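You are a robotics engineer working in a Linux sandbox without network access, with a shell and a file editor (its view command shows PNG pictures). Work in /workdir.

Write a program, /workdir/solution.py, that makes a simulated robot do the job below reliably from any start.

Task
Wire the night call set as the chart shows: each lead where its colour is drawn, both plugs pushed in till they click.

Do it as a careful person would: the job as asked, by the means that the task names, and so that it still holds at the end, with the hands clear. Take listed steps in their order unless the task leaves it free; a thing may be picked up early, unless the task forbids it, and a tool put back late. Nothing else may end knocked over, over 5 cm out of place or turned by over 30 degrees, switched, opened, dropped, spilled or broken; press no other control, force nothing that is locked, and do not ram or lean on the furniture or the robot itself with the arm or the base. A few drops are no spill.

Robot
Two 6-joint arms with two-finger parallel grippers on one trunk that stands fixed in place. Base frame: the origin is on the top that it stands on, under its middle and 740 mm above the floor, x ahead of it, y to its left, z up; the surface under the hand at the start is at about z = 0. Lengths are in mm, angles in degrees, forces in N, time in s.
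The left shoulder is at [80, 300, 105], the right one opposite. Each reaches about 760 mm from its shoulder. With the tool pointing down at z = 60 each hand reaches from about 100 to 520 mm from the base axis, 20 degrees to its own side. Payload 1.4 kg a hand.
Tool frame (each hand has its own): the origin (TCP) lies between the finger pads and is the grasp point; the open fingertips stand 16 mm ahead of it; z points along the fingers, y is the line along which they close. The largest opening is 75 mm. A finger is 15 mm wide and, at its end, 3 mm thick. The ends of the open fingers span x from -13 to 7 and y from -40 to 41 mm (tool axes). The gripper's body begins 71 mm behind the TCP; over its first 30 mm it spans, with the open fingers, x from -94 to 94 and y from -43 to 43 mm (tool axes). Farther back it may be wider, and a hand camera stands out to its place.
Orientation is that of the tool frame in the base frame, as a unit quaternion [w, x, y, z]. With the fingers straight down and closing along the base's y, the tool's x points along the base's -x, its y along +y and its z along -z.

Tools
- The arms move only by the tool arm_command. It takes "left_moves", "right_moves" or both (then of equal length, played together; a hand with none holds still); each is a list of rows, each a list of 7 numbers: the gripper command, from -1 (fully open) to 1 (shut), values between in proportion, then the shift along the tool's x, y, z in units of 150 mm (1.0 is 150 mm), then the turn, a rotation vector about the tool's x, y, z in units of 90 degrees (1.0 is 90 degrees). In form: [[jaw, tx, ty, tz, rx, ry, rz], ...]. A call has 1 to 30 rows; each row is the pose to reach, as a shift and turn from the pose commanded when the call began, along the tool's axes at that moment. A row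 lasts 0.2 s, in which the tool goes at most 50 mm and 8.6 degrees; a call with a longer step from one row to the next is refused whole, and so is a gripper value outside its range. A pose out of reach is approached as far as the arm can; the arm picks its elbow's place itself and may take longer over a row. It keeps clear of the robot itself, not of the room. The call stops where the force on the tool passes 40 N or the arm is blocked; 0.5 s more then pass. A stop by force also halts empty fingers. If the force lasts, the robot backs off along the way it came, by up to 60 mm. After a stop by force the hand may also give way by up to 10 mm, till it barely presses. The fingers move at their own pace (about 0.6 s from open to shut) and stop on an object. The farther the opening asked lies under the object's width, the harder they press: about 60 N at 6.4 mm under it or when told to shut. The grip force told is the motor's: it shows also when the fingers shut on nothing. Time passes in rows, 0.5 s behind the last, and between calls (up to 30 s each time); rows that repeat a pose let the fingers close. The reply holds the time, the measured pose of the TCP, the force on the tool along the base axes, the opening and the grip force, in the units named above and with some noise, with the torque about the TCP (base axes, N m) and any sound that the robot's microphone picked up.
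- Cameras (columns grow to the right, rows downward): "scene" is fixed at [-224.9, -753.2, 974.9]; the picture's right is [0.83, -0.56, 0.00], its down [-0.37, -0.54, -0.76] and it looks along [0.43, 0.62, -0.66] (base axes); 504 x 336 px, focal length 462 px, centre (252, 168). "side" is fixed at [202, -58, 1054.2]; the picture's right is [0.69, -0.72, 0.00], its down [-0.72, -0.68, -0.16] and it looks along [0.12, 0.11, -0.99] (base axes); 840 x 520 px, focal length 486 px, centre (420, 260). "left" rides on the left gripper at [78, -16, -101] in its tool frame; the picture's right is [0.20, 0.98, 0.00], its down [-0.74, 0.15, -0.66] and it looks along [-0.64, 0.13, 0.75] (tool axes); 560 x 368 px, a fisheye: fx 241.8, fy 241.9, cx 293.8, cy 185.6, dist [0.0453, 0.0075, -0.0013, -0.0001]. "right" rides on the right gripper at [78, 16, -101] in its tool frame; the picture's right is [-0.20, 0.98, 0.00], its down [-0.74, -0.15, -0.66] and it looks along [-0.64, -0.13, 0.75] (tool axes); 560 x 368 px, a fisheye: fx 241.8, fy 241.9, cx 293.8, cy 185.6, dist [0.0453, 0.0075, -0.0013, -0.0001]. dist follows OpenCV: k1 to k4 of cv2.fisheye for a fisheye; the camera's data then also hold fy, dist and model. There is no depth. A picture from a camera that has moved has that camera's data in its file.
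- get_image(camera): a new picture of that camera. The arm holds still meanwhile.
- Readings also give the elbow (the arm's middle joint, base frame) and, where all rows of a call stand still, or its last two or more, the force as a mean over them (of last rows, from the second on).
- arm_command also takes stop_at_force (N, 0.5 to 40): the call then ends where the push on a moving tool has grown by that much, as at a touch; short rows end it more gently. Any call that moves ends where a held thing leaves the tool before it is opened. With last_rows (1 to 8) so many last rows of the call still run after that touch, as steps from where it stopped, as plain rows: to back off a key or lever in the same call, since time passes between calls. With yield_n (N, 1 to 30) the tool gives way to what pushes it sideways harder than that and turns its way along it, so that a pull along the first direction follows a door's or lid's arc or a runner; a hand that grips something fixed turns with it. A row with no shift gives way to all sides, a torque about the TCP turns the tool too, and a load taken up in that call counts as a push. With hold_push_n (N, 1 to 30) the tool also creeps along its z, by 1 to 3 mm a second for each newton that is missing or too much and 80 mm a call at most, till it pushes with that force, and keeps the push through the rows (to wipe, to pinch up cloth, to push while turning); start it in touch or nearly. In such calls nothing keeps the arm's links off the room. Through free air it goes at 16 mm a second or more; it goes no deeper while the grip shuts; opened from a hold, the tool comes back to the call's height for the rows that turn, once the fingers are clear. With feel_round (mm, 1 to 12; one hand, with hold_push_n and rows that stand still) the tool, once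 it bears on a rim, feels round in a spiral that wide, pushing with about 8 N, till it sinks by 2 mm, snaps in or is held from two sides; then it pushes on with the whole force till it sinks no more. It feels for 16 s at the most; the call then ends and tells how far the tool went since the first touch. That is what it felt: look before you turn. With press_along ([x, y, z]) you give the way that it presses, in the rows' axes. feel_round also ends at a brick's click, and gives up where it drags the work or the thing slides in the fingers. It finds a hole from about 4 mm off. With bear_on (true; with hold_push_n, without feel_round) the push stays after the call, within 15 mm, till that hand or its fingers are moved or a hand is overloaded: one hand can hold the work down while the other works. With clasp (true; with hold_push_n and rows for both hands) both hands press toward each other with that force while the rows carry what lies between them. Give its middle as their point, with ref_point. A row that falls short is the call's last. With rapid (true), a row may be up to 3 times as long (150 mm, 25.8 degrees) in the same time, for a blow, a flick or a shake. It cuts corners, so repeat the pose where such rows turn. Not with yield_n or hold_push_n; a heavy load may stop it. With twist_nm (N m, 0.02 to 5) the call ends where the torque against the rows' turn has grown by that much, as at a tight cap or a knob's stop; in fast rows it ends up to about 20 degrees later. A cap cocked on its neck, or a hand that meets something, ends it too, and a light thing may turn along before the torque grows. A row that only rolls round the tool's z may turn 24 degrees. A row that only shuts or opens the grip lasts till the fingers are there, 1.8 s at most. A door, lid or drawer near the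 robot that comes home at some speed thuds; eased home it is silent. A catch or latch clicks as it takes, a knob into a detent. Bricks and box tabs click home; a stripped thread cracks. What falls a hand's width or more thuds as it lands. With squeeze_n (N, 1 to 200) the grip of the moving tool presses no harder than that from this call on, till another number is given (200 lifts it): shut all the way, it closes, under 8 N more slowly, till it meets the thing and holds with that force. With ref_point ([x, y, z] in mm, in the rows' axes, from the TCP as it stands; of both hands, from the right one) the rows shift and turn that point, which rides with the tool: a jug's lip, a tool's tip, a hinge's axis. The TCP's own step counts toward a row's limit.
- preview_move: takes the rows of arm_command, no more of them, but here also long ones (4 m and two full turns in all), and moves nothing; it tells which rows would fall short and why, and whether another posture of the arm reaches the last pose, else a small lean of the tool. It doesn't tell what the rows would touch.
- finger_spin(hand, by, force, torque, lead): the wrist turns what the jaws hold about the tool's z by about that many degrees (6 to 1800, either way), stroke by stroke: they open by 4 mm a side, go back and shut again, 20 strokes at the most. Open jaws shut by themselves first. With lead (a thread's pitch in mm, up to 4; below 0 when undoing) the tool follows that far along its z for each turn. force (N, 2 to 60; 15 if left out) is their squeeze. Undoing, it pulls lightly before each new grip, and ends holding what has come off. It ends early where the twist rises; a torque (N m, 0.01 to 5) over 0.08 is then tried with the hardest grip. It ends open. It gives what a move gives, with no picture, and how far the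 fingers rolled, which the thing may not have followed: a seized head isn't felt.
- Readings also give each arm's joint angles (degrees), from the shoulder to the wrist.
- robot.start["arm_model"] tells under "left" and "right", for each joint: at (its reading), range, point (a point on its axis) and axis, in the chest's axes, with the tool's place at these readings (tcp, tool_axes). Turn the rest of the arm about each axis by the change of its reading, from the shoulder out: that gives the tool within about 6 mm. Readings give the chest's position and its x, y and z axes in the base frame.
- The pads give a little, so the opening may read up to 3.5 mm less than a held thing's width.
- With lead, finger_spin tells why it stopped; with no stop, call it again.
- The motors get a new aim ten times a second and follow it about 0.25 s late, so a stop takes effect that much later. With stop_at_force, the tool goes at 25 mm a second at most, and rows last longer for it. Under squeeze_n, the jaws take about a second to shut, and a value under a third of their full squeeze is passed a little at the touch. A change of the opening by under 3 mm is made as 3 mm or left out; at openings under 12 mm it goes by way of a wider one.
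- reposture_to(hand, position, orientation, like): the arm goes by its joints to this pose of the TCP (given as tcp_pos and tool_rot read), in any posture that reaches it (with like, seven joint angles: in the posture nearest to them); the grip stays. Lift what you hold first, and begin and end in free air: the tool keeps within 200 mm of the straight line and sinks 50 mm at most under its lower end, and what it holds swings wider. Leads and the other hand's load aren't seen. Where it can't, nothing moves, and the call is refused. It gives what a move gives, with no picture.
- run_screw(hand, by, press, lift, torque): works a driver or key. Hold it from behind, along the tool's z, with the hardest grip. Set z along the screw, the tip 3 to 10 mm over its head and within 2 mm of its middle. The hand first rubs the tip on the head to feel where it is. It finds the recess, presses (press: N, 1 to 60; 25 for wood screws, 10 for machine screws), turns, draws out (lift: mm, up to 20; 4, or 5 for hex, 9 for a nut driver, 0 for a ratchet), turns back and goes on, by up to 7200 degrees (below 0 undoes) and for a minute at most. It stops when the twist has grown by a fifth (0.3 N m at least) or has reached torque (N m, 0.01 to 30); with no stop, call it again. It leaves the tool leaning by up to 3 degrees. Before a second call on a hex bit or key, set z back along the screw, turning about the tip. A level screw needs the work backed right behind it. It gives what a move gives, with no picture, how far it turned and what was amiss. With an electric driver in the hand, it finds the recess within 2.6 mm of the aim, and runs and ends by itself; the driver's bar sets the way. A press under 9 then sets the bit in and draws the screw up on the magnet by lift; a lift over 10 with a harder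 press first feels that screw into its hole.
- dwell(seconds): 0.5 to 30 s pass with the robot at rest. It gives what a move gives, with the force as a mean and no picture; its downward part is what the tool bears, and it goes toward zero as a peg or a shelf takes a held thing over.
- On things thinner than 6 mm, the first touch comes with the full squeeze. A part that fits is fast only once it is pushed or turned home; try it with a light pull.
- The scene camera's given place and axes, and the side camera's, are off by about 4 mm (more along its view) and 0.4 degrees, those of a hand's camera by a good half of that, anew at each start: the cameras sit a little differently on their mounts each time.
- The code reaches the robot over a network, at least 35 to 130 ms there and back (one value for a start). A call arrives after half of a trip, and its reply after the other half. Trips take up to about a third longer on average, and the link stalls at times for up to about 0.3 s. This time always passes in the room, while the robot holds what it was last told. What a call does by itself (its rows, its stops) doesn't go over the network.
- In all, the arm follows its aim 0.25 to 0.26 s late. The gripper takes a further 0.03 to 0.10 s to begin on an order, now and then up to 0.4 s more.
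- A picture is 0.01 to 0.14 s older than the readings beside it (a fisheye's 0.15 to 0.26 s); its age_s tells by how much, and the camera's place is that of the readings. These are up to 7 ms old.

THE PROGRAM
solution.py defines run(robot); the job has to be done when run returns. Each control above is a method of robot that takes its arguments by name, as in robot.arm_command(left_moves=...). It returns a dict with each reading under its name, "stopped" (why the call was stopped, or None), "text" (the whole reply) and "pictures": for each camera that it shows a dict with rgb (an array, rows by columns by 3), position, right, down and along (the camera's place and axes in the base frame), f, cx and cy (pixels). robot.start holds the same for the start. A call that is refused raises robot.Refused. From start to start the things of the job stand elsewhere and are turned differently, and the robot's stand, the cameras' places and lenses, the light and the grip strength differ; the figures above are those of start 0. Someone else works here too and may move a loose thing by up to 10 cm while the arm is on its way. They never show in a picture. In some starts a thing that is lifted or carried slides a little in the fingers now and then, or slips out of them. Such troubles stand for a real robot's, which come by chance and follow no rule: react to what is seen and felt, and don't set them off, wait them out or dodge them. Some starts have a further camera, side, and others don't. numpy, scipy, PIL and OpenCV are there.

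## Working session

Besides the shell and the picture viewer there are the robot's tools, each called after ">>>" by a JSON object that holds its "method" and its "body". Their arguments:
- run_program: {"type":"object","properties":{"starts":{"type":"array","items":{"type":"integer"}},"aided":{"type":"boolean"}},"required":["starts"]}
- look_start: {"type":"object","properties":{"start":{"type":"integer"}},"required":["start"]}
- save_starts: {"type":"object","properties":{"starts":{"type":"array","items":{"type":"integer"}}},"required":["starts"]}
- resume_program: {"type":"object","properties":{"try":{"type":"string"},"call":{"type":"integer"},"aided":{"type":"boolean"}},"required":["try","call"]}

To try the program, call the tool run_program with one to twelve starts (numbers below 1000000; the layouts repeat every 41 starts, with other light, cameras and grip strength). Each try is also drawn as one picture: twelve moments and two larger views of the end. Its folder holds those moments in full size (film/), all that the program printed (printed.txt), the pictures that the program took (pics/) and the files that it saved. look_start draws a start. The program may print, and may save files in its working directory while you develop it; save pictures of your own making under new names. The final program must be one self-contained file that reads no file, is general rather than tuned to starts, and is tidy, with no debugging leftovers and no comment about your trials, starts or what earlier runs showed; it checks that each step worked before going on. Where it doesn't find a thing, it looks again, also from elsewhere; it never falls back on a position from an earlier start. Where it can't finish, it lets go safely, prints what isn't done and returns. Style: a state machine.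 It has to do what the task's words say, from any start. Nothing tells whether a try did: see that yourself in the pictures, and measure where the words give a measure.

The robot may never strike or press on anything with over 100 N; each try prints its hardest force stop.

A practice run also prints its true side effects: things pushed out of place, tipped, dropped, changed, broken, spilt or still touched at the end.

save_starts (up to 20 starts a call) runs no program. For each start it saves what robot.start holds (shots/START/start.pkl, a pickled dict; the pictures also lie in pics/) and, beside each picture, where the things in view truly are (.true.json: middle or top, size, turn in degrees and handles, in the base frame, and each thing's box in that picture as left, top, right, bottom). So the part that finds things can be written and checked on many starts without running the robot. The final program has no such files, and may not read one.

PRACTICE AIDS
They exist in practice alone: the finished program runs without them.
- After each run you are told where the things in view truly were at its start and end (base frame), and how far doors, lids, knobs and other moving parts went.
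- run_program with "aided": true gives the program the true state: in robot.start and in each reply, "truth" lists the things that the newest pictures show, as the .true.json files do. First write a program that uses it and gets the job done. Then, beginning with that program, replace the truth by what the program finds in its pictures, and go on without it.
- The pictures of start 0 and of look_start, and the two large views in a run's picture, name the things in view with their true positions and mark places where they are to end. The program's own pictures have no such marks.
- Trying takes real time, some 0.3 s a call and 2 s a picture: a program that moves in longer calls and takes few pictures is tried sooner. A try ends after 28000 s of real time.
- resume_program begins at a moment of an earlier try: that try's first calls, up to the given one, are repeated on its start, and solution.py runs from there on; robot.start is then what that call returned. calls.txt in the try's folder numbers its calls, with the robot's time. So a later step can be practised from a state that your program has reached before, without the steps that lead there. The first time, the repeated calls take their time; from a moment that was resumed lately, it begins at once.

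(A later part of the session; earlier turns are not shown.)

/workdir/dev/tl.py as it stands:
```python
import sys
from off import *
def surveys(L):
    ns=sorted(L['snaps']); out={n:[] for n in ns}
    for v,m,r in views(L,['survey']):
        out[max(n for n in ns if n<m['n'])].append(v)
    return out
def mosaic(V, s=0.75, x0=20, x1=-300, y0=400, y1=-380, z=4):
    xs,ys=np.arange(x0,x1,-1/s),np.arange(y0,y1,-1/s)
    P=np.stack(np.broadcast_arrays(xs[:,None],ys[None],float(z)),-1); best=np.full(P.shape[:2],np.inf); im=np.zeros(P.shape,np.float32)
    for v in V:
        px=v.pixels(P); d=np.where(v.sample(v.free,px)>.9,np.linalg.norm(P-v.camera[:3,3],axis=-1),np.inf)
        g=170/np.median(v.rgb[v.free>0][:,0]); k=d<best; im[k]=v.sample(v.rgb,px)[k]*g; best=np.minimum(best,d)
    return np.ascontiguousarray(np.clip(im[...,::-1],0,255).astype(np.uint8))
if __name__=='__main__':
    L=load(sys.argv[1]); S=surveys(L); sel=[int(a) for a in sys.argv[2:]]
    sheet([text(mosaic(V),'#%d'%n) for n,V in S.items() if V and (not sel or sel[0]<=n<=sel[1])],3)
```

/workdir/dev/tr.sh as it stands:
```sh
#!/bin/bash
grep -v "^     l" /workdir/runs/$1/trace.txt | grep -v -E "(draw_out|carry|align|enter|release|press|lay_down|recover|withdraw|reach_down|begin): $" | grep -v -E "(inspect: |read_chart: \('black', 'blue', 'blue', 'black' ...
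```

```bash
cd /workdir/dev; ./tr.sh 018_start17 | cut -c1-220; python3 tl.py 018_start17 100 520
```

```text
#2 t25 survey: bla(-62,-59,3) bla(-52,-127,5) blu(-171,-92,-13) blu(-191,-162,-16) gre(-57,264,-15) gre(-74,199,-15) red(-128,144,10) red(-117,78,10) yel(-117,-289,-29) yel(-83,-229,-29)
#22 t31 choose: right yellow(-117,-289,-29) runup 0 way 0 roll 38 thread 0 round 0 -> 9
#22 t35 approach: [-117. -290.2] yaw -29.2 fit 0.97 runup 0 way 0 thread 0 pull 0 under {}
#28 t41 grip: held [-1.3 0. -0.7 0. 0.4 0. ] w 11.2
#56 t86 survey: bla(-62,-59,3) bla(-52,-127,5) blu(-191,-162,-16) blu(-171,-92,-13) gre(-74,199,-15) gre(-57,264,-15) red(-128,144,10) red(-116,77,10) yel(-71,-226,10)
#68 t86 choose: right yellow(-71,-226,10) runup 0 way 0 roll 38 thread 0 round 0 -> 8
#68 t91 approach: [ -70.9 -225.6] yaw 11.7 fit 0.97 runup 0 way 0 thread 0 pull 0 under {}
#74 t97 grip: held [ 0.3 0. -0.8 0. 0. 0. ] w 10.9
#98 t137 survey: bla(-63,-59,3) bla(-52,-127,5) blu(-191,-162,-16) blu(-171,-92,-13) gre(-57,264,-15) gre(-74,199,-15) red(-128,144,10) red(-116,77,10)
#110 t137 choose: right red(-116,77,10) runup 0 way 0 roll 38 thread 0 round 0 -> 6
#110 t143 approach: [-116.6 77.9] yaw 11.1 fit 0.98 runup 0 way 0 thread 0 pull 0 under {}
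#116 t149 grip: held [ 0.9 0. -0.8 0. 0.2 0. ] w 14.1
#145 t195 survey: bla(-63,-59,3) bla(-51,-127,5) blu(-191,-162,-16) blu(-171,-92,-12) gre(-74,199,-15) gre(-57,264,-15) red(-123,131,63)
#157 t195 choose: right red(-123,131,63) runup 0 way 0 roll 38 thread 0 round 0 -> 5
#157 t201 approach: [-123.7 132.1] yaw 63.4 fit 0.98 runup 0 way 0 thread 0 pull 0 under {}
#163 t207 grip: held [ 0.5 0. -0.9 0. 0.2 0. ] w 13.8
#192 t255 survey: bla(-63,-59,5) bla(-51,-126,6) blu(-191,-161,-16) blu(-171,-93,-13) gre(-57,264,-15) gre(-74,199,-15)
#204 t255 choose: left green(-74,199,-15) runup 0 way 0 roll -38 thread 0 round 0 -> 7
#204 t260 approach: [-75. 199.3] yaw -16.6 fit 0.99 runup 0 way 0 thread 0 pull 0 under {}
#210 t266 grip: held [ 0. 0. -0.4 0. -0.2 0. ] w 10.9
#238 t311 survey: bla(-63,-59,5) bla(-52,-127,6) blu(-191,-162,-16) blu(-172,-95,-14) gre(-106,58,64)
#250 t311 choose: right green(-106,58,64) runup 0 way 0 roll 30 thread 10 round 0 -> 4
#250 t317 approach: [-106.8 58.5] yaw 66.1 fit 0.98 runup 0 way 0 thread 10 pull 0 under {'red': (66, 164)}
#256 t323 grip: held [-2.1 0. -0.9 0. 0.3 0. ] w 10.9
#276 t359 survey: bla(-62,-59,5) bla(-52,-127,6) blu(-191,-162,-16) blu(-171,-94,-13)
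#288 t359 choose: left blue(-171,-94,-13) runup 80 way 13 roll -38 thread 0 round 0 -> 1
#288 t365 approach: [-170.9 -94. ] yaw -16.2 fit 0.98 runup 32 way 12 thread 0 pull 73 under {'green': (-34, 2)}
trouble in reach_down: the fingers are held off the blue lead
#298 t386 survey: bla(-60,-58,-1) bla(-52,-127,6) blu(-191,-162,-16) blu(-170,-91,-18)
#310 t386 choose: right blue(-191,-162,-16) runup 0 way 0 roll 38 thread 0 round 1 -> 2
#310 t391 approach: [-190.8 -162.2] yaw -15.8 fit 0.98 runup 0 way 0 thread 0 pull 0 under {}
#316 t397 grip: held [ 0.3 0. -1.3 0. 0.1 0. ] w 14.1
#354 t454 survey: bla(-59,-58,0) bla(-52,-127,5) blu(-172,-91,-21)
#366 t454 choose: left blue(-172,-91,-21) runup 80 way 18 roll -38 thread 0 round 0 -> 1
#366 t460 approach: [-172.3 -91.8] yaw -21.3 fit 0.96 runup 80 way 21 thread 0 pull 121 under {'red': (-40, 34)}
trouble in approach: the blue lead isn't where it was
#370 t474 survey: bla(-52,-127,6) bla(-59,-58,0) blu(-171,-92,-19)
#382 t474 choose: left blue(-171,-92,-19) runup 96 way 19 roll -38 thread 0 round 0 -> 1
#382 t479 approach: [-171.2 -92.1] yaw -20.0 fit 0.96 runup 96 way 19 thread 0 pull 119 under {'red': (-38, 34)}
trouble in approach: the blue lead isn't where it was
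#386 t493 survey: bla(-52,-127,6) bla(-60,-58,0) blu(-171,-91,-20)
#398 t493 choose: left blue(-171,-91,-20) runup 112 way 19 roll -38 thread 0 round 0 -> 1
#398 t498 approach: [-171.8 -91.9] yaw -20.7 fit 0.96 runup 112 way 21 thread 0 pull 119 under {'red': (-40, 34)}
trouble in approach: the blue lead isn't where it was
#402 t513 survey: bla(-59,-58,0) bla(-51,-127,5) blu(-171,-91,-21)
#414 t513 choose: left blue(-171,-91,-21) runup 128 way 18 roll -38 thread 0 round 0 -> 1
#414 t517 approach: [-172. -91.7] yaw -21.0 fit 0.96 runup 128 way 21 thread 0 pull 119 under {'red': (-42, 34)}
trouble in approach: the blue lead isn't where it was
#418 t532 survey: bla(-59,-58,-1) bla(-51,-127,5) blu(-171,-91,-20)
#430 t532 choose: left blue(-171,-91,-20) runup 80 way 20 roll -38 thread 0 round 0 -> 1
#430 t536 approach: [-172. -91.5] yaw -20.6 fit 0.96 runup 80 way 21 thread 0 pull 119 under {'red': (-42, 36)}
trouble in approach: the blue lead isn't where it was
#434 t551 survey: bla(-60,-58,0) bla(-51,-127,5) blu(-172,-91,-20)
#446 t551 choose: left blue(-172,-91,-20) runup 96 way 20 roll -38 thread 0 round 0 -> 1
#446 t556 approach: [-172.1 -91.8] yaw -20.8 fit 0.96 runup 96 way 27 thread 0 pull 119 under {'red': (-40, 32)}
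trouble in approach: the blue lead isn't where it was
#450 t570 survey: bla(-59,-58,0) bla(-51,-127,5) blu(-171,-92,-19)
#462 t570 choose: left blue(-171,-92,-19) runup 112 way 19 roll -38 thread 0 round 0 -> 1
#462 t575 approach: [-171.2 -92.3] yaw -20.0 fit 0.96 runup 112 way 27 thread 0 pull 119 under {'red': (-40, 34)}
trouble in approach: the blue lead isn't where it was
#466 t589 survey: bla(-52,-127,6) bla(-59,-58,-1) blu(-171,-91,-20)
#478 t589 choose: left blue(-171,-91,-20) runup 128 way 19 roll -38 thread 0 round 0 -> 1
#478 t594 approach: [-172. -91.6] yaw -20.8 fit 0.96 runup 128 way 20 thread 0 pull 119 under {'red': (-44, 34)}
trouble in approach: the blue lead isn't where it was
#482 t608 survey: bla(-59,-58,-1) bla(-52,-127,5) blu(-172,-91,-20)
#494 t608 choose: left blue(-172,-91,-20) runup 64 way 49 roll -38 thread 0 round 0 -> 1
#494 t613 approach: [-172.3 -91.3] yaw -20.6 fit 0.96 runup 64 way 59 thread 0 pull 117 under {'red': (-44, 34)}
trouble in approach: the blue lead isn't where it was
#498 t628 survey: bla(-52,-127,6) bla(-60,-58,-1) blu(-171,-91,-21)
#510 t628 choose: left blue(-171,-91,-21) runup 80 way 19 roll -38 thread 0 round 0 -> 1
#510 t632 approach: [-171.7 -91.8] yaw -21.1 fit 0.96 runup 80 way 23 thread 0 pull 121 under {'red': (-42, 36)}
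trouble in approach: the blue lead isn't where it was
#514 t647 survey: bla(-51,-127,5) bla(-59,-58,-1) blu(-172,-91,-20)
#526 t647 choose: right black(-51,-127,5) behind 106 turned 0 runup 0 way 0 roll None thread 0 round 0 -> (array([-254., -192.]), 0)
#526 t652 approach: [-157.5 -135. ] yaw 6.5 fit 0.99 runup 0 way 0 thread 0 pull 128 under {'green': (44, 88)}
#532 t658 grip: held [-0.3 0. -4.8 0. 0.4 0. ] w 1.0
#545 t684 survey: bla(-143,-196,-15) bla(-73,-61,5) blu(-173,-90,-94)
#557 t684 choose: left blue(-173,-90,-94) runup 80 way 19 roll -38 thread 0 round 0 -> 1
#557 t690 approach: [-172.9 -90.7] yaw -92.1 fit 0.98 runup 80 way 17 thread 0 pull 125 under {'red': (-28, 70)}
trouble in reach_down: the fingers are held off the blue lead
#567 t715 survey: bla(-143,-196,-14) bla(-74,-64,11) blu(-171,-104,-93)
#579 t715 choose: left blue(-171,-104,-93) runup 112 way 19 roll -38 thread 0 round 0 -> 1
#579 t722 approach: [-171.3 -104.3] yaw -93.6 fit 0.96 runup 112 way 15 thread 0 pull 129 under {'red': (-22, 74)}
trouble in reach_down: the left hand is held back
#589 t748 survey: bla(-143,-196,-15) bla(-74,-64,10) blu(-170,-103,-91)
#601 t748 choose: left blue(-170,-103,-91) runup 80 way 16 roll -38 thread 0 round 0 -> 1
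#601 t755 approach: [-170.5 -103.3] yaw -91.8 fit 0.95 runup 80 way 13 thread 0 pull 129 under {'green': (-20, 20), 'red': (-30, 74)}
trouble in reach_down: the fingers are held off the blue lead
#611 t780 survey: bla(-143,-196,-14) bla(-73,-69,17) blu(-158,-118,-92)
#623 t780 choose: right black(-143,-196,-14) runup 0 way 0 roll 30 thread 0 round 1 -> 3
#623 t785 approach: [-143.6 -195.4] yaw -16.0 fit 0.96 runup 0 way 0 thread 0 pull 0 under {}
#629 t791 grip: held [ 0.1 0. -0.7 0. 0.4 0. ] w 10.6
#653 t830 survey: bla(-79,-66,-25) blu(-157,-101,-85)
#665 t830 choose: left black(-79,-66,-25) runup 128 way 15 roll -38 thread 0 round 0 -> 0
#665 t834 approach: [-80. -66.3] yaw -23.7 fit 0.96 runup 128 way 13 thread 0 pull 146 under {'blue': (92, 110), 'green': (60, 60), 'red': (62, 80)}
trouble in reach_down: the fingers are held off the black lead
#675 t859 survey: bla(-68,-111,-64) blu(-81,-126,-83)
#687 t859 choose: left blue(-81,-126,-83) behind 50 turned 0 runup 0 way 5 roll None thread 50 round 0 -> (array([-174., 60.]), 0)
#687 t864 approach: [-90.5 -76. ] yaw -76.7 fit 0.99 runup 0 way 0 thread 50 pull 93 under {'black': (88, 140), 'green': (96, 110), 'red': (-40, 100)}
#693 t870 grip: held [-1.7 0. -6.5 0. 0.3 0. ] w 2.9
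trouble in lay_down: the left hand is held back
#708 t905 survey: bla(-81,-30,-47) blu(-96,-40,-75)
#720 t905 choose: left blue(-96,-40,-75) runup 40 way 29 roll -38 thread 25 round 0 -> 1
#720 t911 approach: [-96.8 -42.5] yaw -74.5 fit 0.98 runup 40 way 12 thread 25 pull 97 under {'black': (96, 136), 'green': (24, 60), 'red': (-6, 0)}
#728 t920 grip: 
trouble in grip: the fingers are shut on 0.0 mm
#731 t936 survey: bla(-50,-49,-37) blu(-63,-68,-66)
#743 t936 choose: 
Not wired: black, blue
#743 t945 finish: 
FILLED [2, 3, 4, 5, 6, 7, 8, 9] troubles 17 rounds 27
```

View /tmp/a.png

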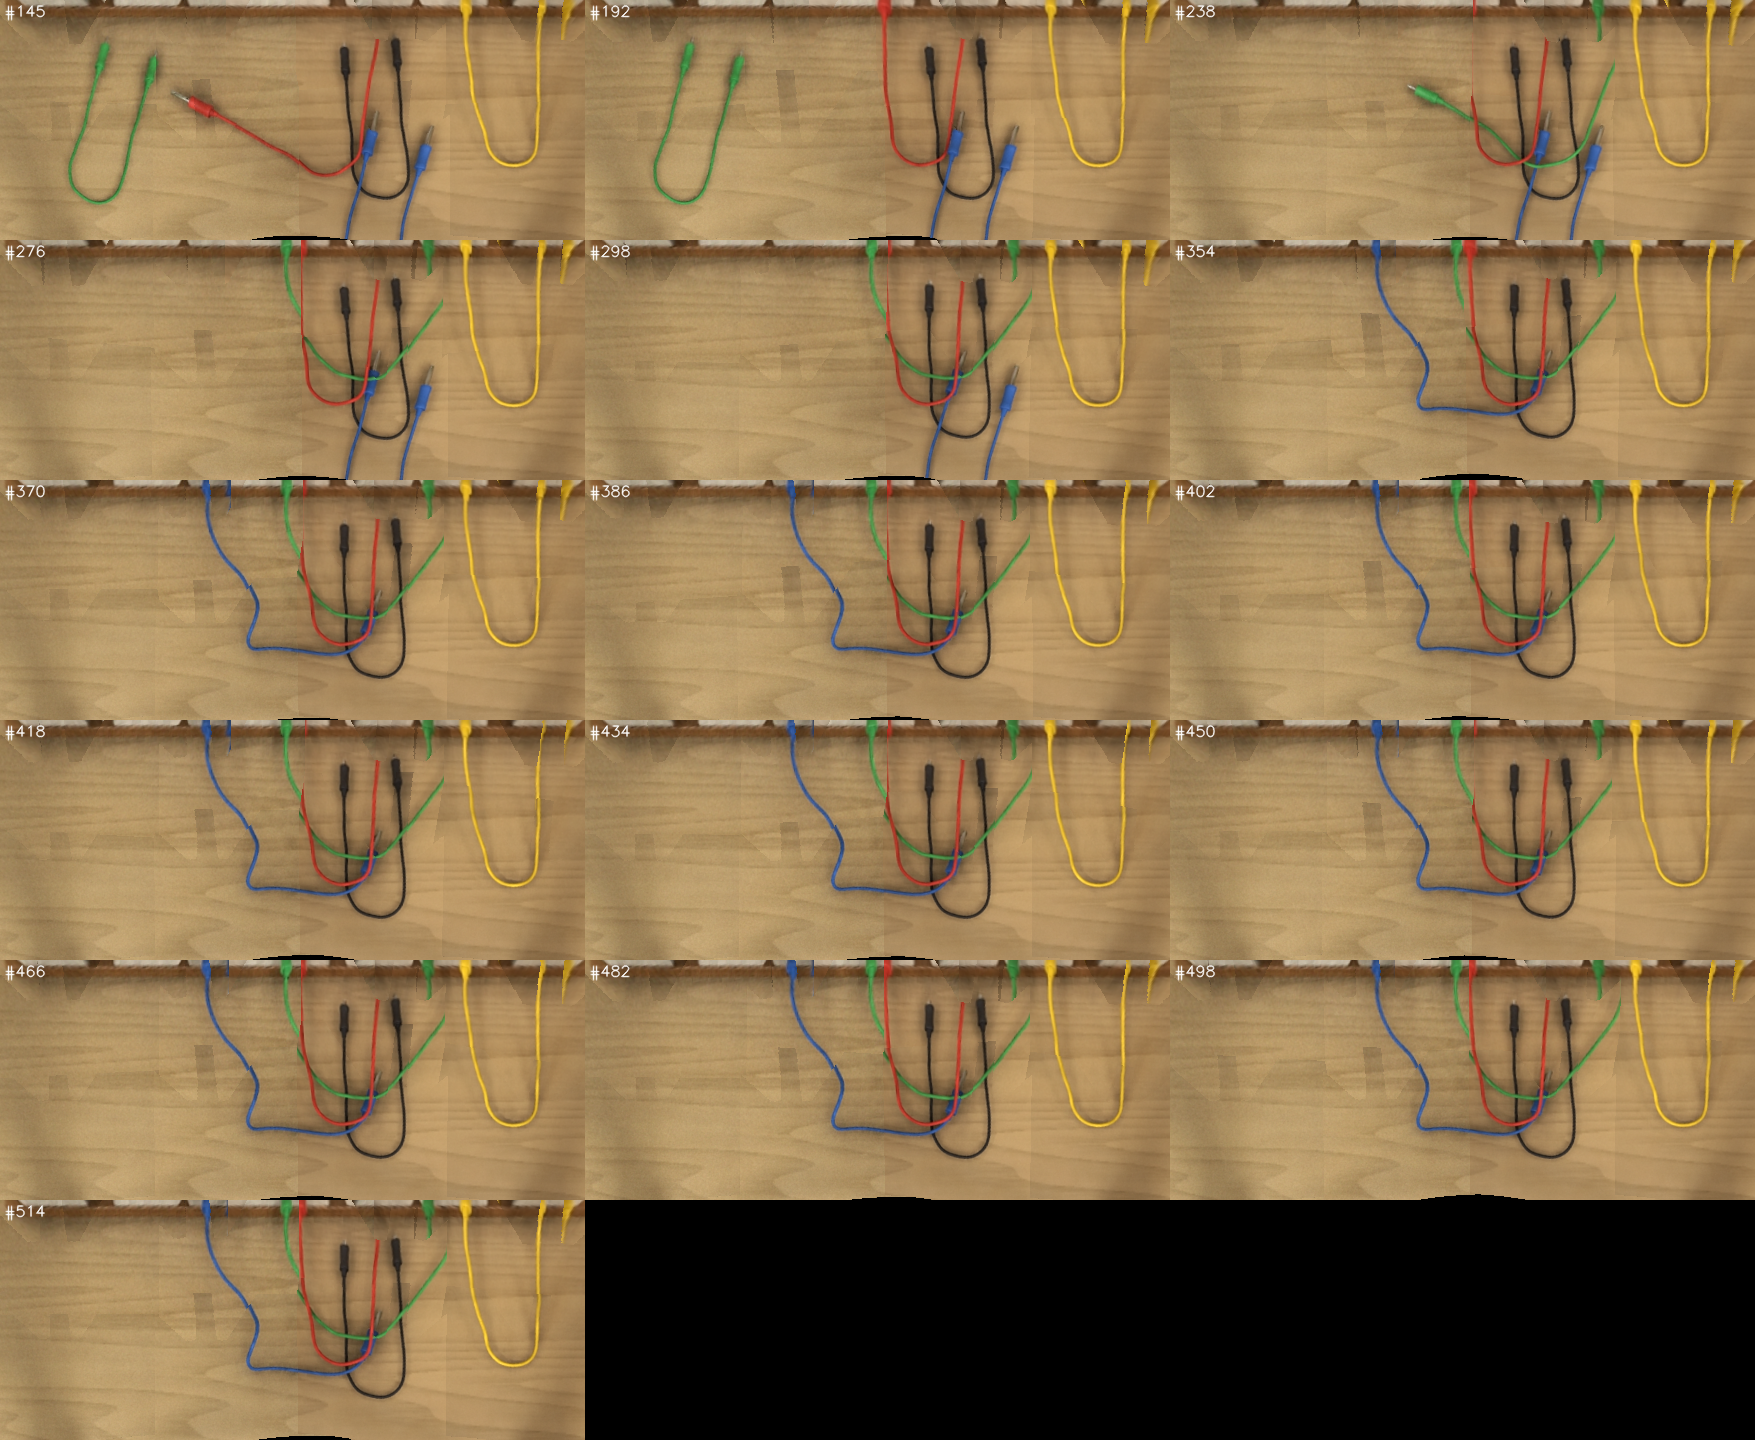

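```bash
cd /workdir/dev; ./tr.sh 018_start16 | cut -c1-220; python3 tl.py 018_start16 100 720; cp /tmp/a.png /tmp/b.png; cat sh.py; python3 sh.py 018_start17 290 296 368 559 565 581 603 609 667 673
```

```text
#2 t16 survey: bla(-61,-110,23) bla(-88,-48,24) blu(-197,-100,20) blu(-170,-157,18) gre(-69,216,15) gre(-50,150,16) red(-152,147,25) red(-122,85,25) yel(-146,-217,-23) yel(-175,-279,-20)
#16 t22 choose: right yellow(-175,-279,-20) runup 0 way 0 roll 38 thread 1 round 0 -> 9
#16 t26 approach: [-173.6 -280.5] yaw -21.8 fit 0.97 runup 0 way 0 thread 1 pull 0 under {'blue': (148, 184)}
#22 t32 grip: held [ 0.5 0. -1.6 0. 0. 0. ] w 11.2
#45 t71 survey: bla(-88,-49,24) bla(-61,-111,23) blu(-196,-101,20) blu(-169,-159,23) gre(-68,215,15) gre(-50,150,15) red(-151,148,26) red(-121,85,26) yel(-115,-196,36)
#57 t71 choose: right yellow(-115,-196,36) runup 0 way 0 roll 38 thread 0 round 0 -> 8
#57 t77 approach: [-114.2 -196. ] yaw 37.4 fit 0.97 runup 0 way 0 thread 0 pull 0 under {}
#63 t83 grip: held [-0.7 0. -1.5 0. 0.2 0. ] w 10.8
#83 t118 survey: bla(-88,-49,24) bla(-60,-110,24) blu(-196,-100,20) blu(-168,-159,23) gre(-69,215,15) gre(-51,150,16) red(-151,147,25) red(-121,85,25)
#95 t118 choose: right red(-121,85,25) runup 0 way 0 roll 38 thread 0 round 0 -> 6
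#95 t124 approach: [-121.7 85.6] yaw 27.3 fit 0.98 runup 0 way 0 thread 0 pull 0 under {}
#101 t130 grip: held [-0.2 0. -1.1 0. 0.2 0. ] w 13.3
#130 t175 survey: bla(-88,-49,24) bla(-60,-110,24) blu(-196,-100,20) blu(-169,-159,23) gre(-68,216,15) gre(-51,149,19) red(-156,147,73)
#142 t175 choose: right red(-156,147,73) runup 64 way 7 roll 38 thread 0 round 0 -> 5
#142 t182 approach: [-157.5 149.1] yaw 74.2 fit 0.98 runup 64 way 6 thread 0 pull 103 under {'green': (38, 48)}
#150 t192 grip: 
trouble in grip: the fingers are shut on 1.0 mm
#153 t209 survey: bla(-60,-110,24) bla(-89,-47,24) blu(-197,-101,20) blu(-169,-159,23) gre(-55,222,-3) gre(-40,165,-1) red(-158,189,82)
#165 t209 choose: right red(-158,189,82) behind 42 turned 0 runup 0 way 0 roll None thread 0 round 0 -> (array([-166., 84.]), 0)
#165 t216 approach: [-164.2 148.5] yaw 85.3 fit 0.98 runup 0 way 0 thread 0 pull 85 under {'green': (-4, 30)}
#171 t222 grip: held [-1.3 0. -6.7 0. 0. 0. ] w 1.0
#182 t249 survey: bla(-60,-111,24) bla(-88,-49,24) blu(-193,-112,10) blu(-168,-159,23) gre(-74,224,47) gre(-26,169,6) red(-135,115,52)
#194 t249 choose: right red(-135,115,52) runup 0 way 0 roll 38 thread 0 round 0 -> 5
#194 t255 approach: [-135.5 116.1] yaw 51.6 fit 0.98 runup 0 way 0 thread 0 pull 0 under {}
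#200 t261 grip: held [-0.6 0. -1.1 0. -0. 0. ] w 13.6
#226 t304 survey: bla(-60,-110,24) bla(-88,-50,26) blu(-193,-112,10) blu(-169,-159,22) gre(-74,224,47) gre(-26,169,5)
#238 t304 choose: left green(-74,224,47) runup 0 way 0 roll -38 thread 0 round 0 -> 4
#238 t309 approach: [-74.5 224.2] yaw 46.8 fit 0.98 runup 0 way 0 thread 0 pull 0 under {}
#244 t315 grip: held [ 0.4 0. -0.7 0. 0. 0. ] w 10.8
#271 t358 survey: bla(-88,-49,26) bla(-61,-112,23) blu(-194,-112,10) blu(-168,-159,23) gre(-20,52,42)
#283 t358 choose: left green(-20,52,42) behind 58 turned 0 runup 0 way 0 roll None thread 0 round 0 -> (array([-158., 48.]), 0)
#283 t363 approach: [-75.4 40.5] yaw -3.7 fit 0.81 runup 0 way 0 thread 0 pull 15 under {}
#285 t363 choose: left green(-21,55,32) behind 42 turned 0 runup 0 way 0 roll None thread 0 round 0 -> (array([-142., 60.]), 0)
#285 t366 approach: [-56. 28.9] yaw 17.5 fit 0.76 runup 0 way 0 thread 0 pull 0 under {}
trouble in reach_down: the left hand is held back
#293 t387 survey: bla(-60,-111,22) bla(-88,-49,26) blu(-194,-112,10) blu(-168,-159,23) gre(-19,55,47)
#305 t387 choose: left green(-19,55,47) behind 130 turned 0 runup 0 way 0 roll None thread 0 round 0 -> (array([-230., 48.]), 0)
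#305 t392 approach: [-128.8 19.7] yaw -8.2 fit 0.97 runup 0 way 0 thread 0 pull 17 under {}
#311 t398 grip: held [-1.2 0. -5.1 0. 0.3 0. ] w 2.1
#323 t422 survey: bla(-88,-49,26) bla(-61,-112,23) blu(-194,-112,10) blu(-169,-159,23) gre(-62,0,-24)
#335 t422 choose: left green(-62,0,-24) runup 0 way 0 roll -38 thread 0 round 0 -> 7
#335 t428 approach: [-62.3 -0.4] yaw -25.4 fit 0.98 runup 0 way 0 thread 0 pull 29 under {}
trouble in reach_down: the fingers are held off the green lead
#343 t446 survey: bla(-89,-49,27) bla(-60,-112,23) blu(-193,-113,10) blu(-169,-159,23) gre(-62,0,-24)
#355 t446 choose: left green(-62,0,-24) runup 16 way 0 roll -38 thread 0 round 0 -> 7
#355 t451 approach: [-62.6 -0.2] yaw -25.3 fit 0.98 runup 16 way 0 thread 0 pull 21 under {}
#363 t459 grip: held [ 3.1 0. -2.4 0. -0.5 0. ] w 10.8
#396 t509 survey: bla(-89,-47,29) bla(-61,-112,23) blu(-194,-112,10) blu(-168,-159,23)
#408 t509 choose: left blue(-194,-112,10) runup 64 way 10 roll -38 thread 0 round 0 -> 1
#408 t513 approach: [-191.4 -112.3] yaw 10.8 fit 0.97 runup 8 way 5 thread 0 pull 29 under {}
trouble in reach_down: the fingers are held off the blue lead
#418 t534 survey: bla(-88,-48,26) bla(-61,-112,23) blu(-193,-112,10) blu(-168,-159,24)
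#430 t534 choose: left blue(-193,-112,10) runup 64 way 10 roll -38 thread 0 round 0 -> 1
#430 t539 approach: [-191.6 -112.4] yaw 10.7 fit 0.97 runup 64 way 10 thread 0 pull 105 under {'black': (40, 50)}
#438 t549 grip: 
trouble in grip: the fingers are shut on 0.0 mm
#441 t562 survey: bla(-48,-19,35) bla(-24,-93,41) blu(-146,-115,19) blu(-148,-154,23)
#453 t562 choose: right blue(-148,-154,23) runup 0 way 0 roll 38 thread 0 round 0 -> 2
#453 t568 approach: [-147.7 -154.1] yaw 25.0 fit 0.98 runup 0 way 0 thread 0 pull 0 under {}
#459 t574 grip: held [ 0.5 0. -1.2 0. 0.1 0. ] w 13.3
#488 t618 survey: bla(-80,-116,112 f0.83) bla(-72,-135,-69 f0.79) blu(-146,-108,-95)
#500 t618 choose: left blue(-146,-108,-95) runup 64 way 12 roll -38 thread 0 round 0 -> 1
#500 t624 approach: [-146.3 -110.8] yaw -95.9 fit 0.98 runup 64 way 8 thread 0 pull 101 under {'black': (32, 44)}
#508 t634 grip: 
trouble in grip: the fingers are shut on 2.1 mm
#511 t650 survey: bla(-99,-147,-82) bla(-86,-128,-24 f0.83) blu(-150,-133,-105)
#523 t650 choose: left blue(-150,-133,-105) runup 0 way 0 roll -38 thread 9 round 0 -> 1
#523 t657 approach: [-151.3 -136.2] yaw -105.1 fit 0.98 runup 0 way 0 thread 25 pull 0 under {'black': (32, 142)}
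#525 t657 choose: left blue(-151,-136,-105) runup 0 way 0 roll -38 thread 25 round 0 -> 1
#525 t660 approach: [-151.4 -135.9] yaw -105.0 fit 0.98 runup 0 way 0 thread 25 pull 0 under {'black': (32, 142)}
#531 t666 grip: held [-0.6 0. -1.5 0. -0.2 0. ] w 13.6
#564 t723 survey: bla(-114,-86,-92 f0.79) bla(-117,-118,-94 f0.81)
#582 t723 choose: left black(-114,-86,-92) runup 24 way 4 roll -38 thread 3 round 0 -> 0
#582 t729 approach: [-113.6 -110.9] yaw -73.0 fit 0.85 runup 24 way 136 thread 50 pull 68 under {'green': (18, 30)}
#584 t729 choose: left black(-113,-110,-73) behind 50 turned 0 runup 0 way 0 roll None thread 0 round 0 -> (array([-174., -168.]), 0)
#584 t732 approach: [-146.4 -75.1] yaw -59.3 fit 0.85 runup 0 way 0 thread 0 pull 58 under {'red': (12, 22)}
trouble in approach: the black lead isn't where it was
#588 t747 survey: bla(-117,-118,-93 f0.85) bla(-109,-104,-84 f0.77)
#600 t747 choose: left black(-117,-118,-93) behind 66 turned 0 runup 0 way 0 roll None thread 0 round 0 -> (array([-178., -168.]), 0)
#600 t754 approach: [-120.5 -49. ] yaw -82.3 fit 0.82 runup 0 way 0 thread 5 pull 74 under {'blue': (182, 186), 'green': (16, 40)}
trouble in reach_down: the fingers are held off the black lead
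#608 t773 survey: bla(-111,-94,100) bla(-120,-114,-99 f0.78)
#620 t773 choose: left black(-120,-114,-99) behind 58 turned 0 runup 0 way 0 roll None thread 0 round 0 -> (array([-182., -168.]), 0)
#620 t779 approach: [-114.4 -57.2] yaw -80.7 fit 0.78 runup 0 way 0 thread 0 pull 74 under {'green': (22, 40)}
#622 t779 choose: left black(-120,-114,-99) behind 114 turned 0 runup 0 way 0 roll None thread 0 round 0 -> (array([-262., -168.]), 0)
#622 t782 approach: [-127.6 -2.8] yaw -77.2 fit 0.78 runup 0 way 0 thread 0 pull 122 under {'green': (22, 30)}
#628 t788 grip: held [ 1.1 0. -5.1 0. -0. 0. ] w 1.8
#643 t818 survey: bla(-113,-51,-92) bla(-109,30,-66 f0.86)
#655 t818 choose: left black(-109,30,-66) runup 0 way 0 roll -38 thread 10 round 0 -> 0
#655 t823 approach: [-106.3 28.4] yaw -65.0 fit 0.90 runup 0 way 2 thread 10 pull 0 under {'blue': (20, 46)}
#661 t830 grip: held [-0.9 0. -1.2 0. 0.1 0. ] w 10.8
#695 t884 survey: bla(-45,230,-132 f0.80)
#707 t884 choose: 
trouble in choose: no plug can be reached
#707 t896 survey: bla(-44,231,-130 f0.83)
#719 t896 choose: 
trouble in choose: no plug can be reached
#719 t908 survey: bla(-44,231,-131 f0.81)
#731 t908 choose: 
Not wired: black
#731 t918 finish: 
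FILLED [0, 1, 2, 4, 5, 6, 7, 8, 9] troubles 10 rounds 27
import sys
from off import *
L=load(sys.argv[1]); ns=[int(a) for a in sys.argv[2:]]
sheet([text(flip(bgr(v,1.15)),'#%d %s'%(m['n'],m['state'])) for v,m,r in views(L) if m['n'] in ns],3)
```

View /tmp/b.png

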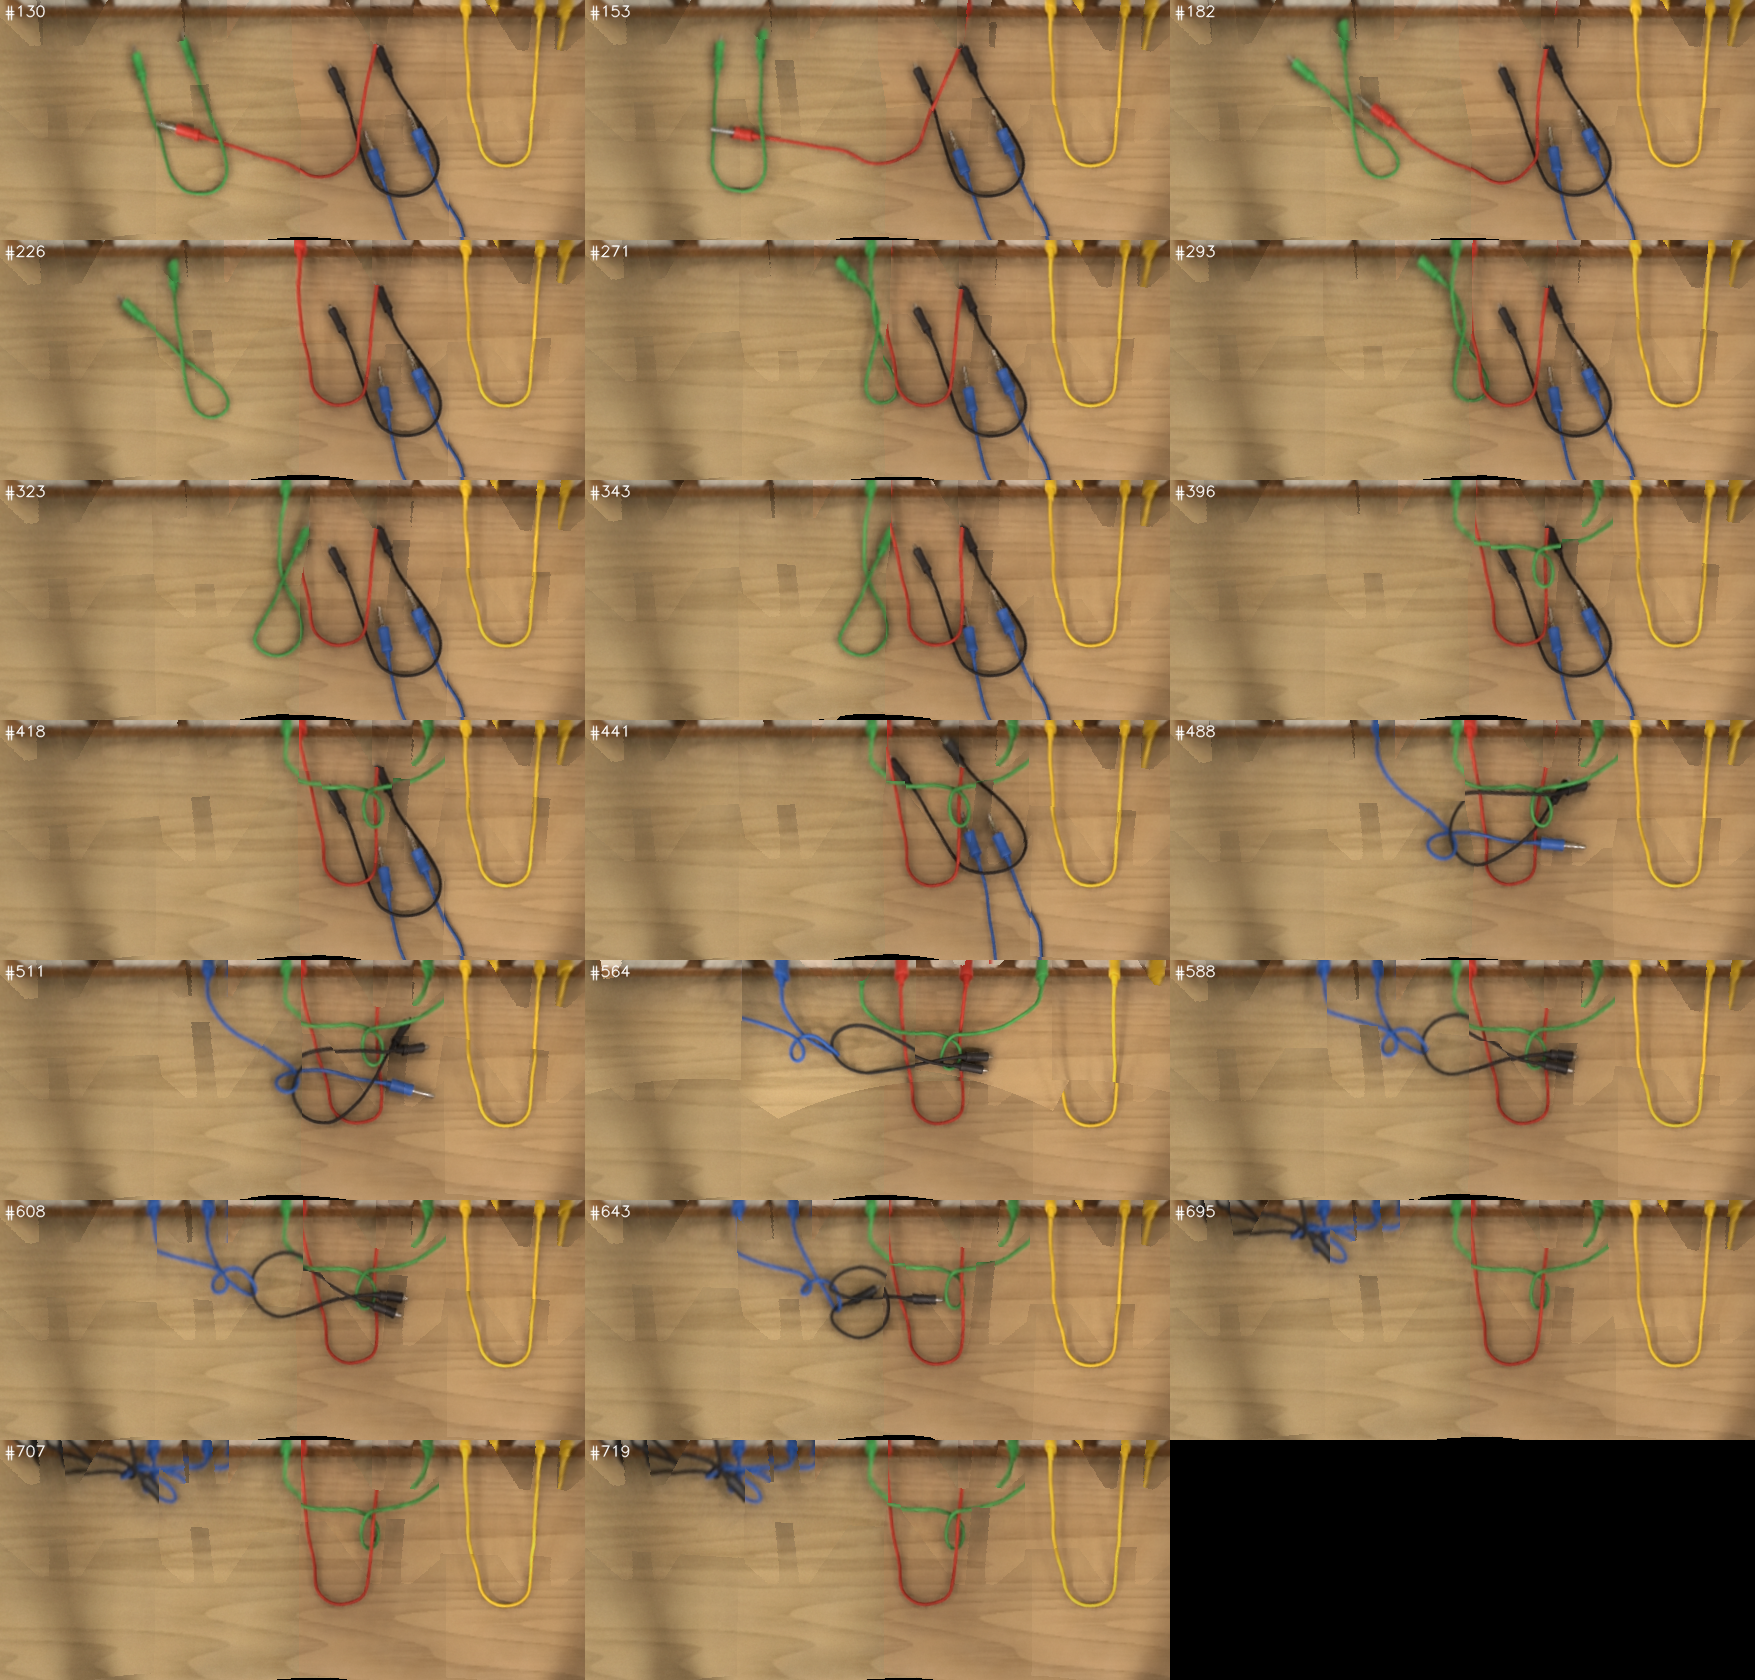

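View /tmp/a.png

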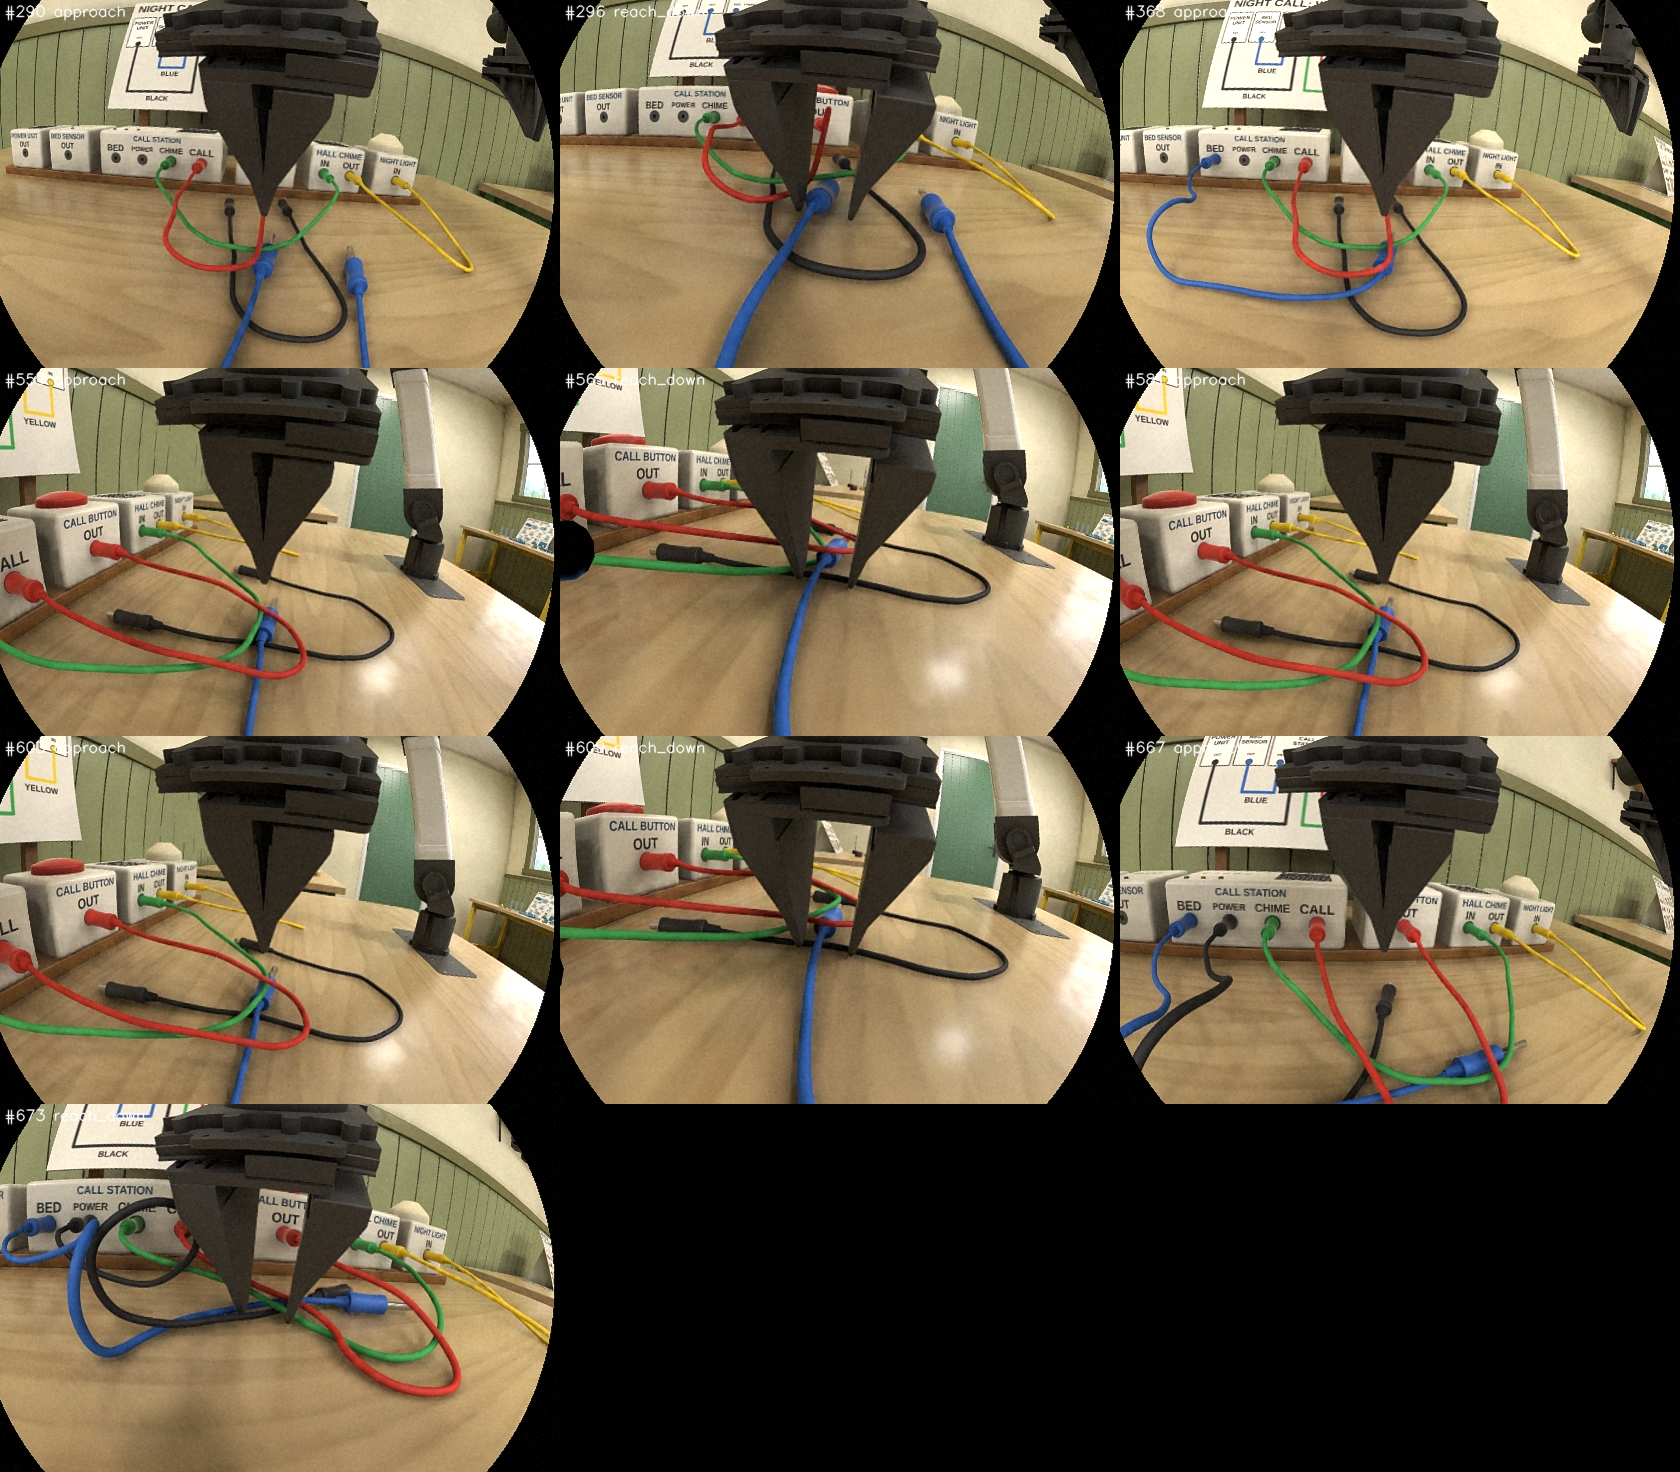

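```bash
cd /workdir/dev; ls ../shots | tr '\n' ' '; ls ../shots/0 ../shots/0/pics; cat ../shots/0/pics/*side.true.json | head -c 1500; cat te.py | head -20; grep -n "" ../runs/018_start17/calls.txt | tail -2
```

```text
0 1 10 11 12 13 14 15 16 17 18 19 2 20 21 22 23 24 25 26 27 28 29 3 4 5 6 7 8 9 ../shots/0:
pics
start.pkl

../shots/0/pics:
000_left.json
000_left.png
000_left.true.json
000_right.json
000_right.png
000_right.true.json
000_scene.json
000_scene.png
000_scene.true.json
000_side.json
000_side.png
000_side.true.json
{"time_s": 0.0, "things": [{"name": "black lead", "centre": [285.0, -25.0, 2.0], "corners": [[386.0, -60.0, 6.0], [360.0, 3.0, 6.0], [218.0, 12.0, 2.0], [219.0, -35.0, 2.0]], "top_z": 6.0, "box": [399, 267, 478, 326]}, {"name": "black plug", "centre": [380.0, 11.0, 6.0], "size": [12.0, 12.0, 48.0], "yaw": -68.0, "tilt": 90, "foot_top_z": [0.0, 12.0], "box": [447, 246, 457, 267]}, {"name": "black plug", "centre": [406.0, -52.0, 6.0], "size": [12.0, 12.0, 48.0], "yaw": -68.0, "tilt": 90, "foot_top_z": [0.0, 13.0], "box": [476, 257, 486, 278]}, {"name": "blue lead", "centre": [197.0, -76.0, 3.0], "corners": [[273.0, -136.0, 7.0], [294.0, -71.0, 7.0], [143.0, -31.0, 2.0], [125.0, -76.0, 2.0]], "top_z": 7.0, "box": [388, 312, 467, 373]}, {"name": "blue plug", "centre": [325.0, -81.0, 8.0], "size": [15.0, 15.0, 69.0], "yaw": -108.0, "tilt": 90, "foot_top_z": [0.0, 15.0], "box": [451, 296, 480, 313]}, {"name": "blue plug", "centre": [304.0, -146.0, 8.0], "size": [15.0, 15.0, 69.0], "yaw": -108.0, "tilt": 90, "foot_top_z": [0.0, 15.0], "box": [467, 324, 496, 341]}, {"name": "red lead", "centre": [243.0, 119.0, 3.0], "corners": [[188.0, 71.0, 2.0], [339.0, 116.0, 7.0], [318.0, 180.0, 7.0], [170.0, 118.0, 2.0]], "top_z": 7.0, "box": [347, 225, 404, 303]},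 {"name": "red plug", "centre": [348.0, 191.0, 8.0], "size": [15.0, 15.0, 69.0], "yaw": -71.0, "tilt": 90, "foot_top_z": [0.0, 15.0], "box": [375, 198, 390, 226]}, {"name": "red plug", "centre": [370.0, 126.0, 8.0], "size": [15.0, 15.0# true error of the estimated plug pose at each look near a socket
import sys
from off import *
def plugs_true(r,colour): return [t for t in r.get('truth',[]) if t['name']==colour+' plug']
def true_set(L):
    W=('black','blue','blue','black','green','red','red','green','yellow','yellow')
    S=[m['set'] for n,k,r,m in L['log'] if 'set' in m][-1]; A,B=[],[]
    for n,k,r,m in L['log']:
        if 'filled' in m and m['state']=='survey':
            for s in m['filled']:
                kd=KINDS[W[s]]; p=np.array([-kd.half+(kd.pin-9)/2,SOCKET_Y[s],SOCKET_Z])
                c=[np.array(t['centre'],float) for t in plugs_true(r,W[s]) if np.linalg.norm(t['centre']-apply(S,p))<30]
                if c: A.append(p);B.append(c[0])
    A,B=np.array(A),np.array(B)
    x=least_squares(lambda x:np.r_[(apply(from_twist([x[0],x[1],x[2],0,0,x[3]]),A)-B).ravel(),0.01*(x[3]-to_twist(S)[5])],[*S[:3,3],0]).x
    return from_twist([x[0],x[1],x[2],0,0,x[3]])
if __name__=='__main__':
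  for run in sys.argv[1:]:
    L=load(run); S=true_set(L); print(run,to_twist(S))
    V=list(views(L,['inspect','align','withdraw']))
746:746 943.0 s arm_command
747:747 945.0 s arm_command
```

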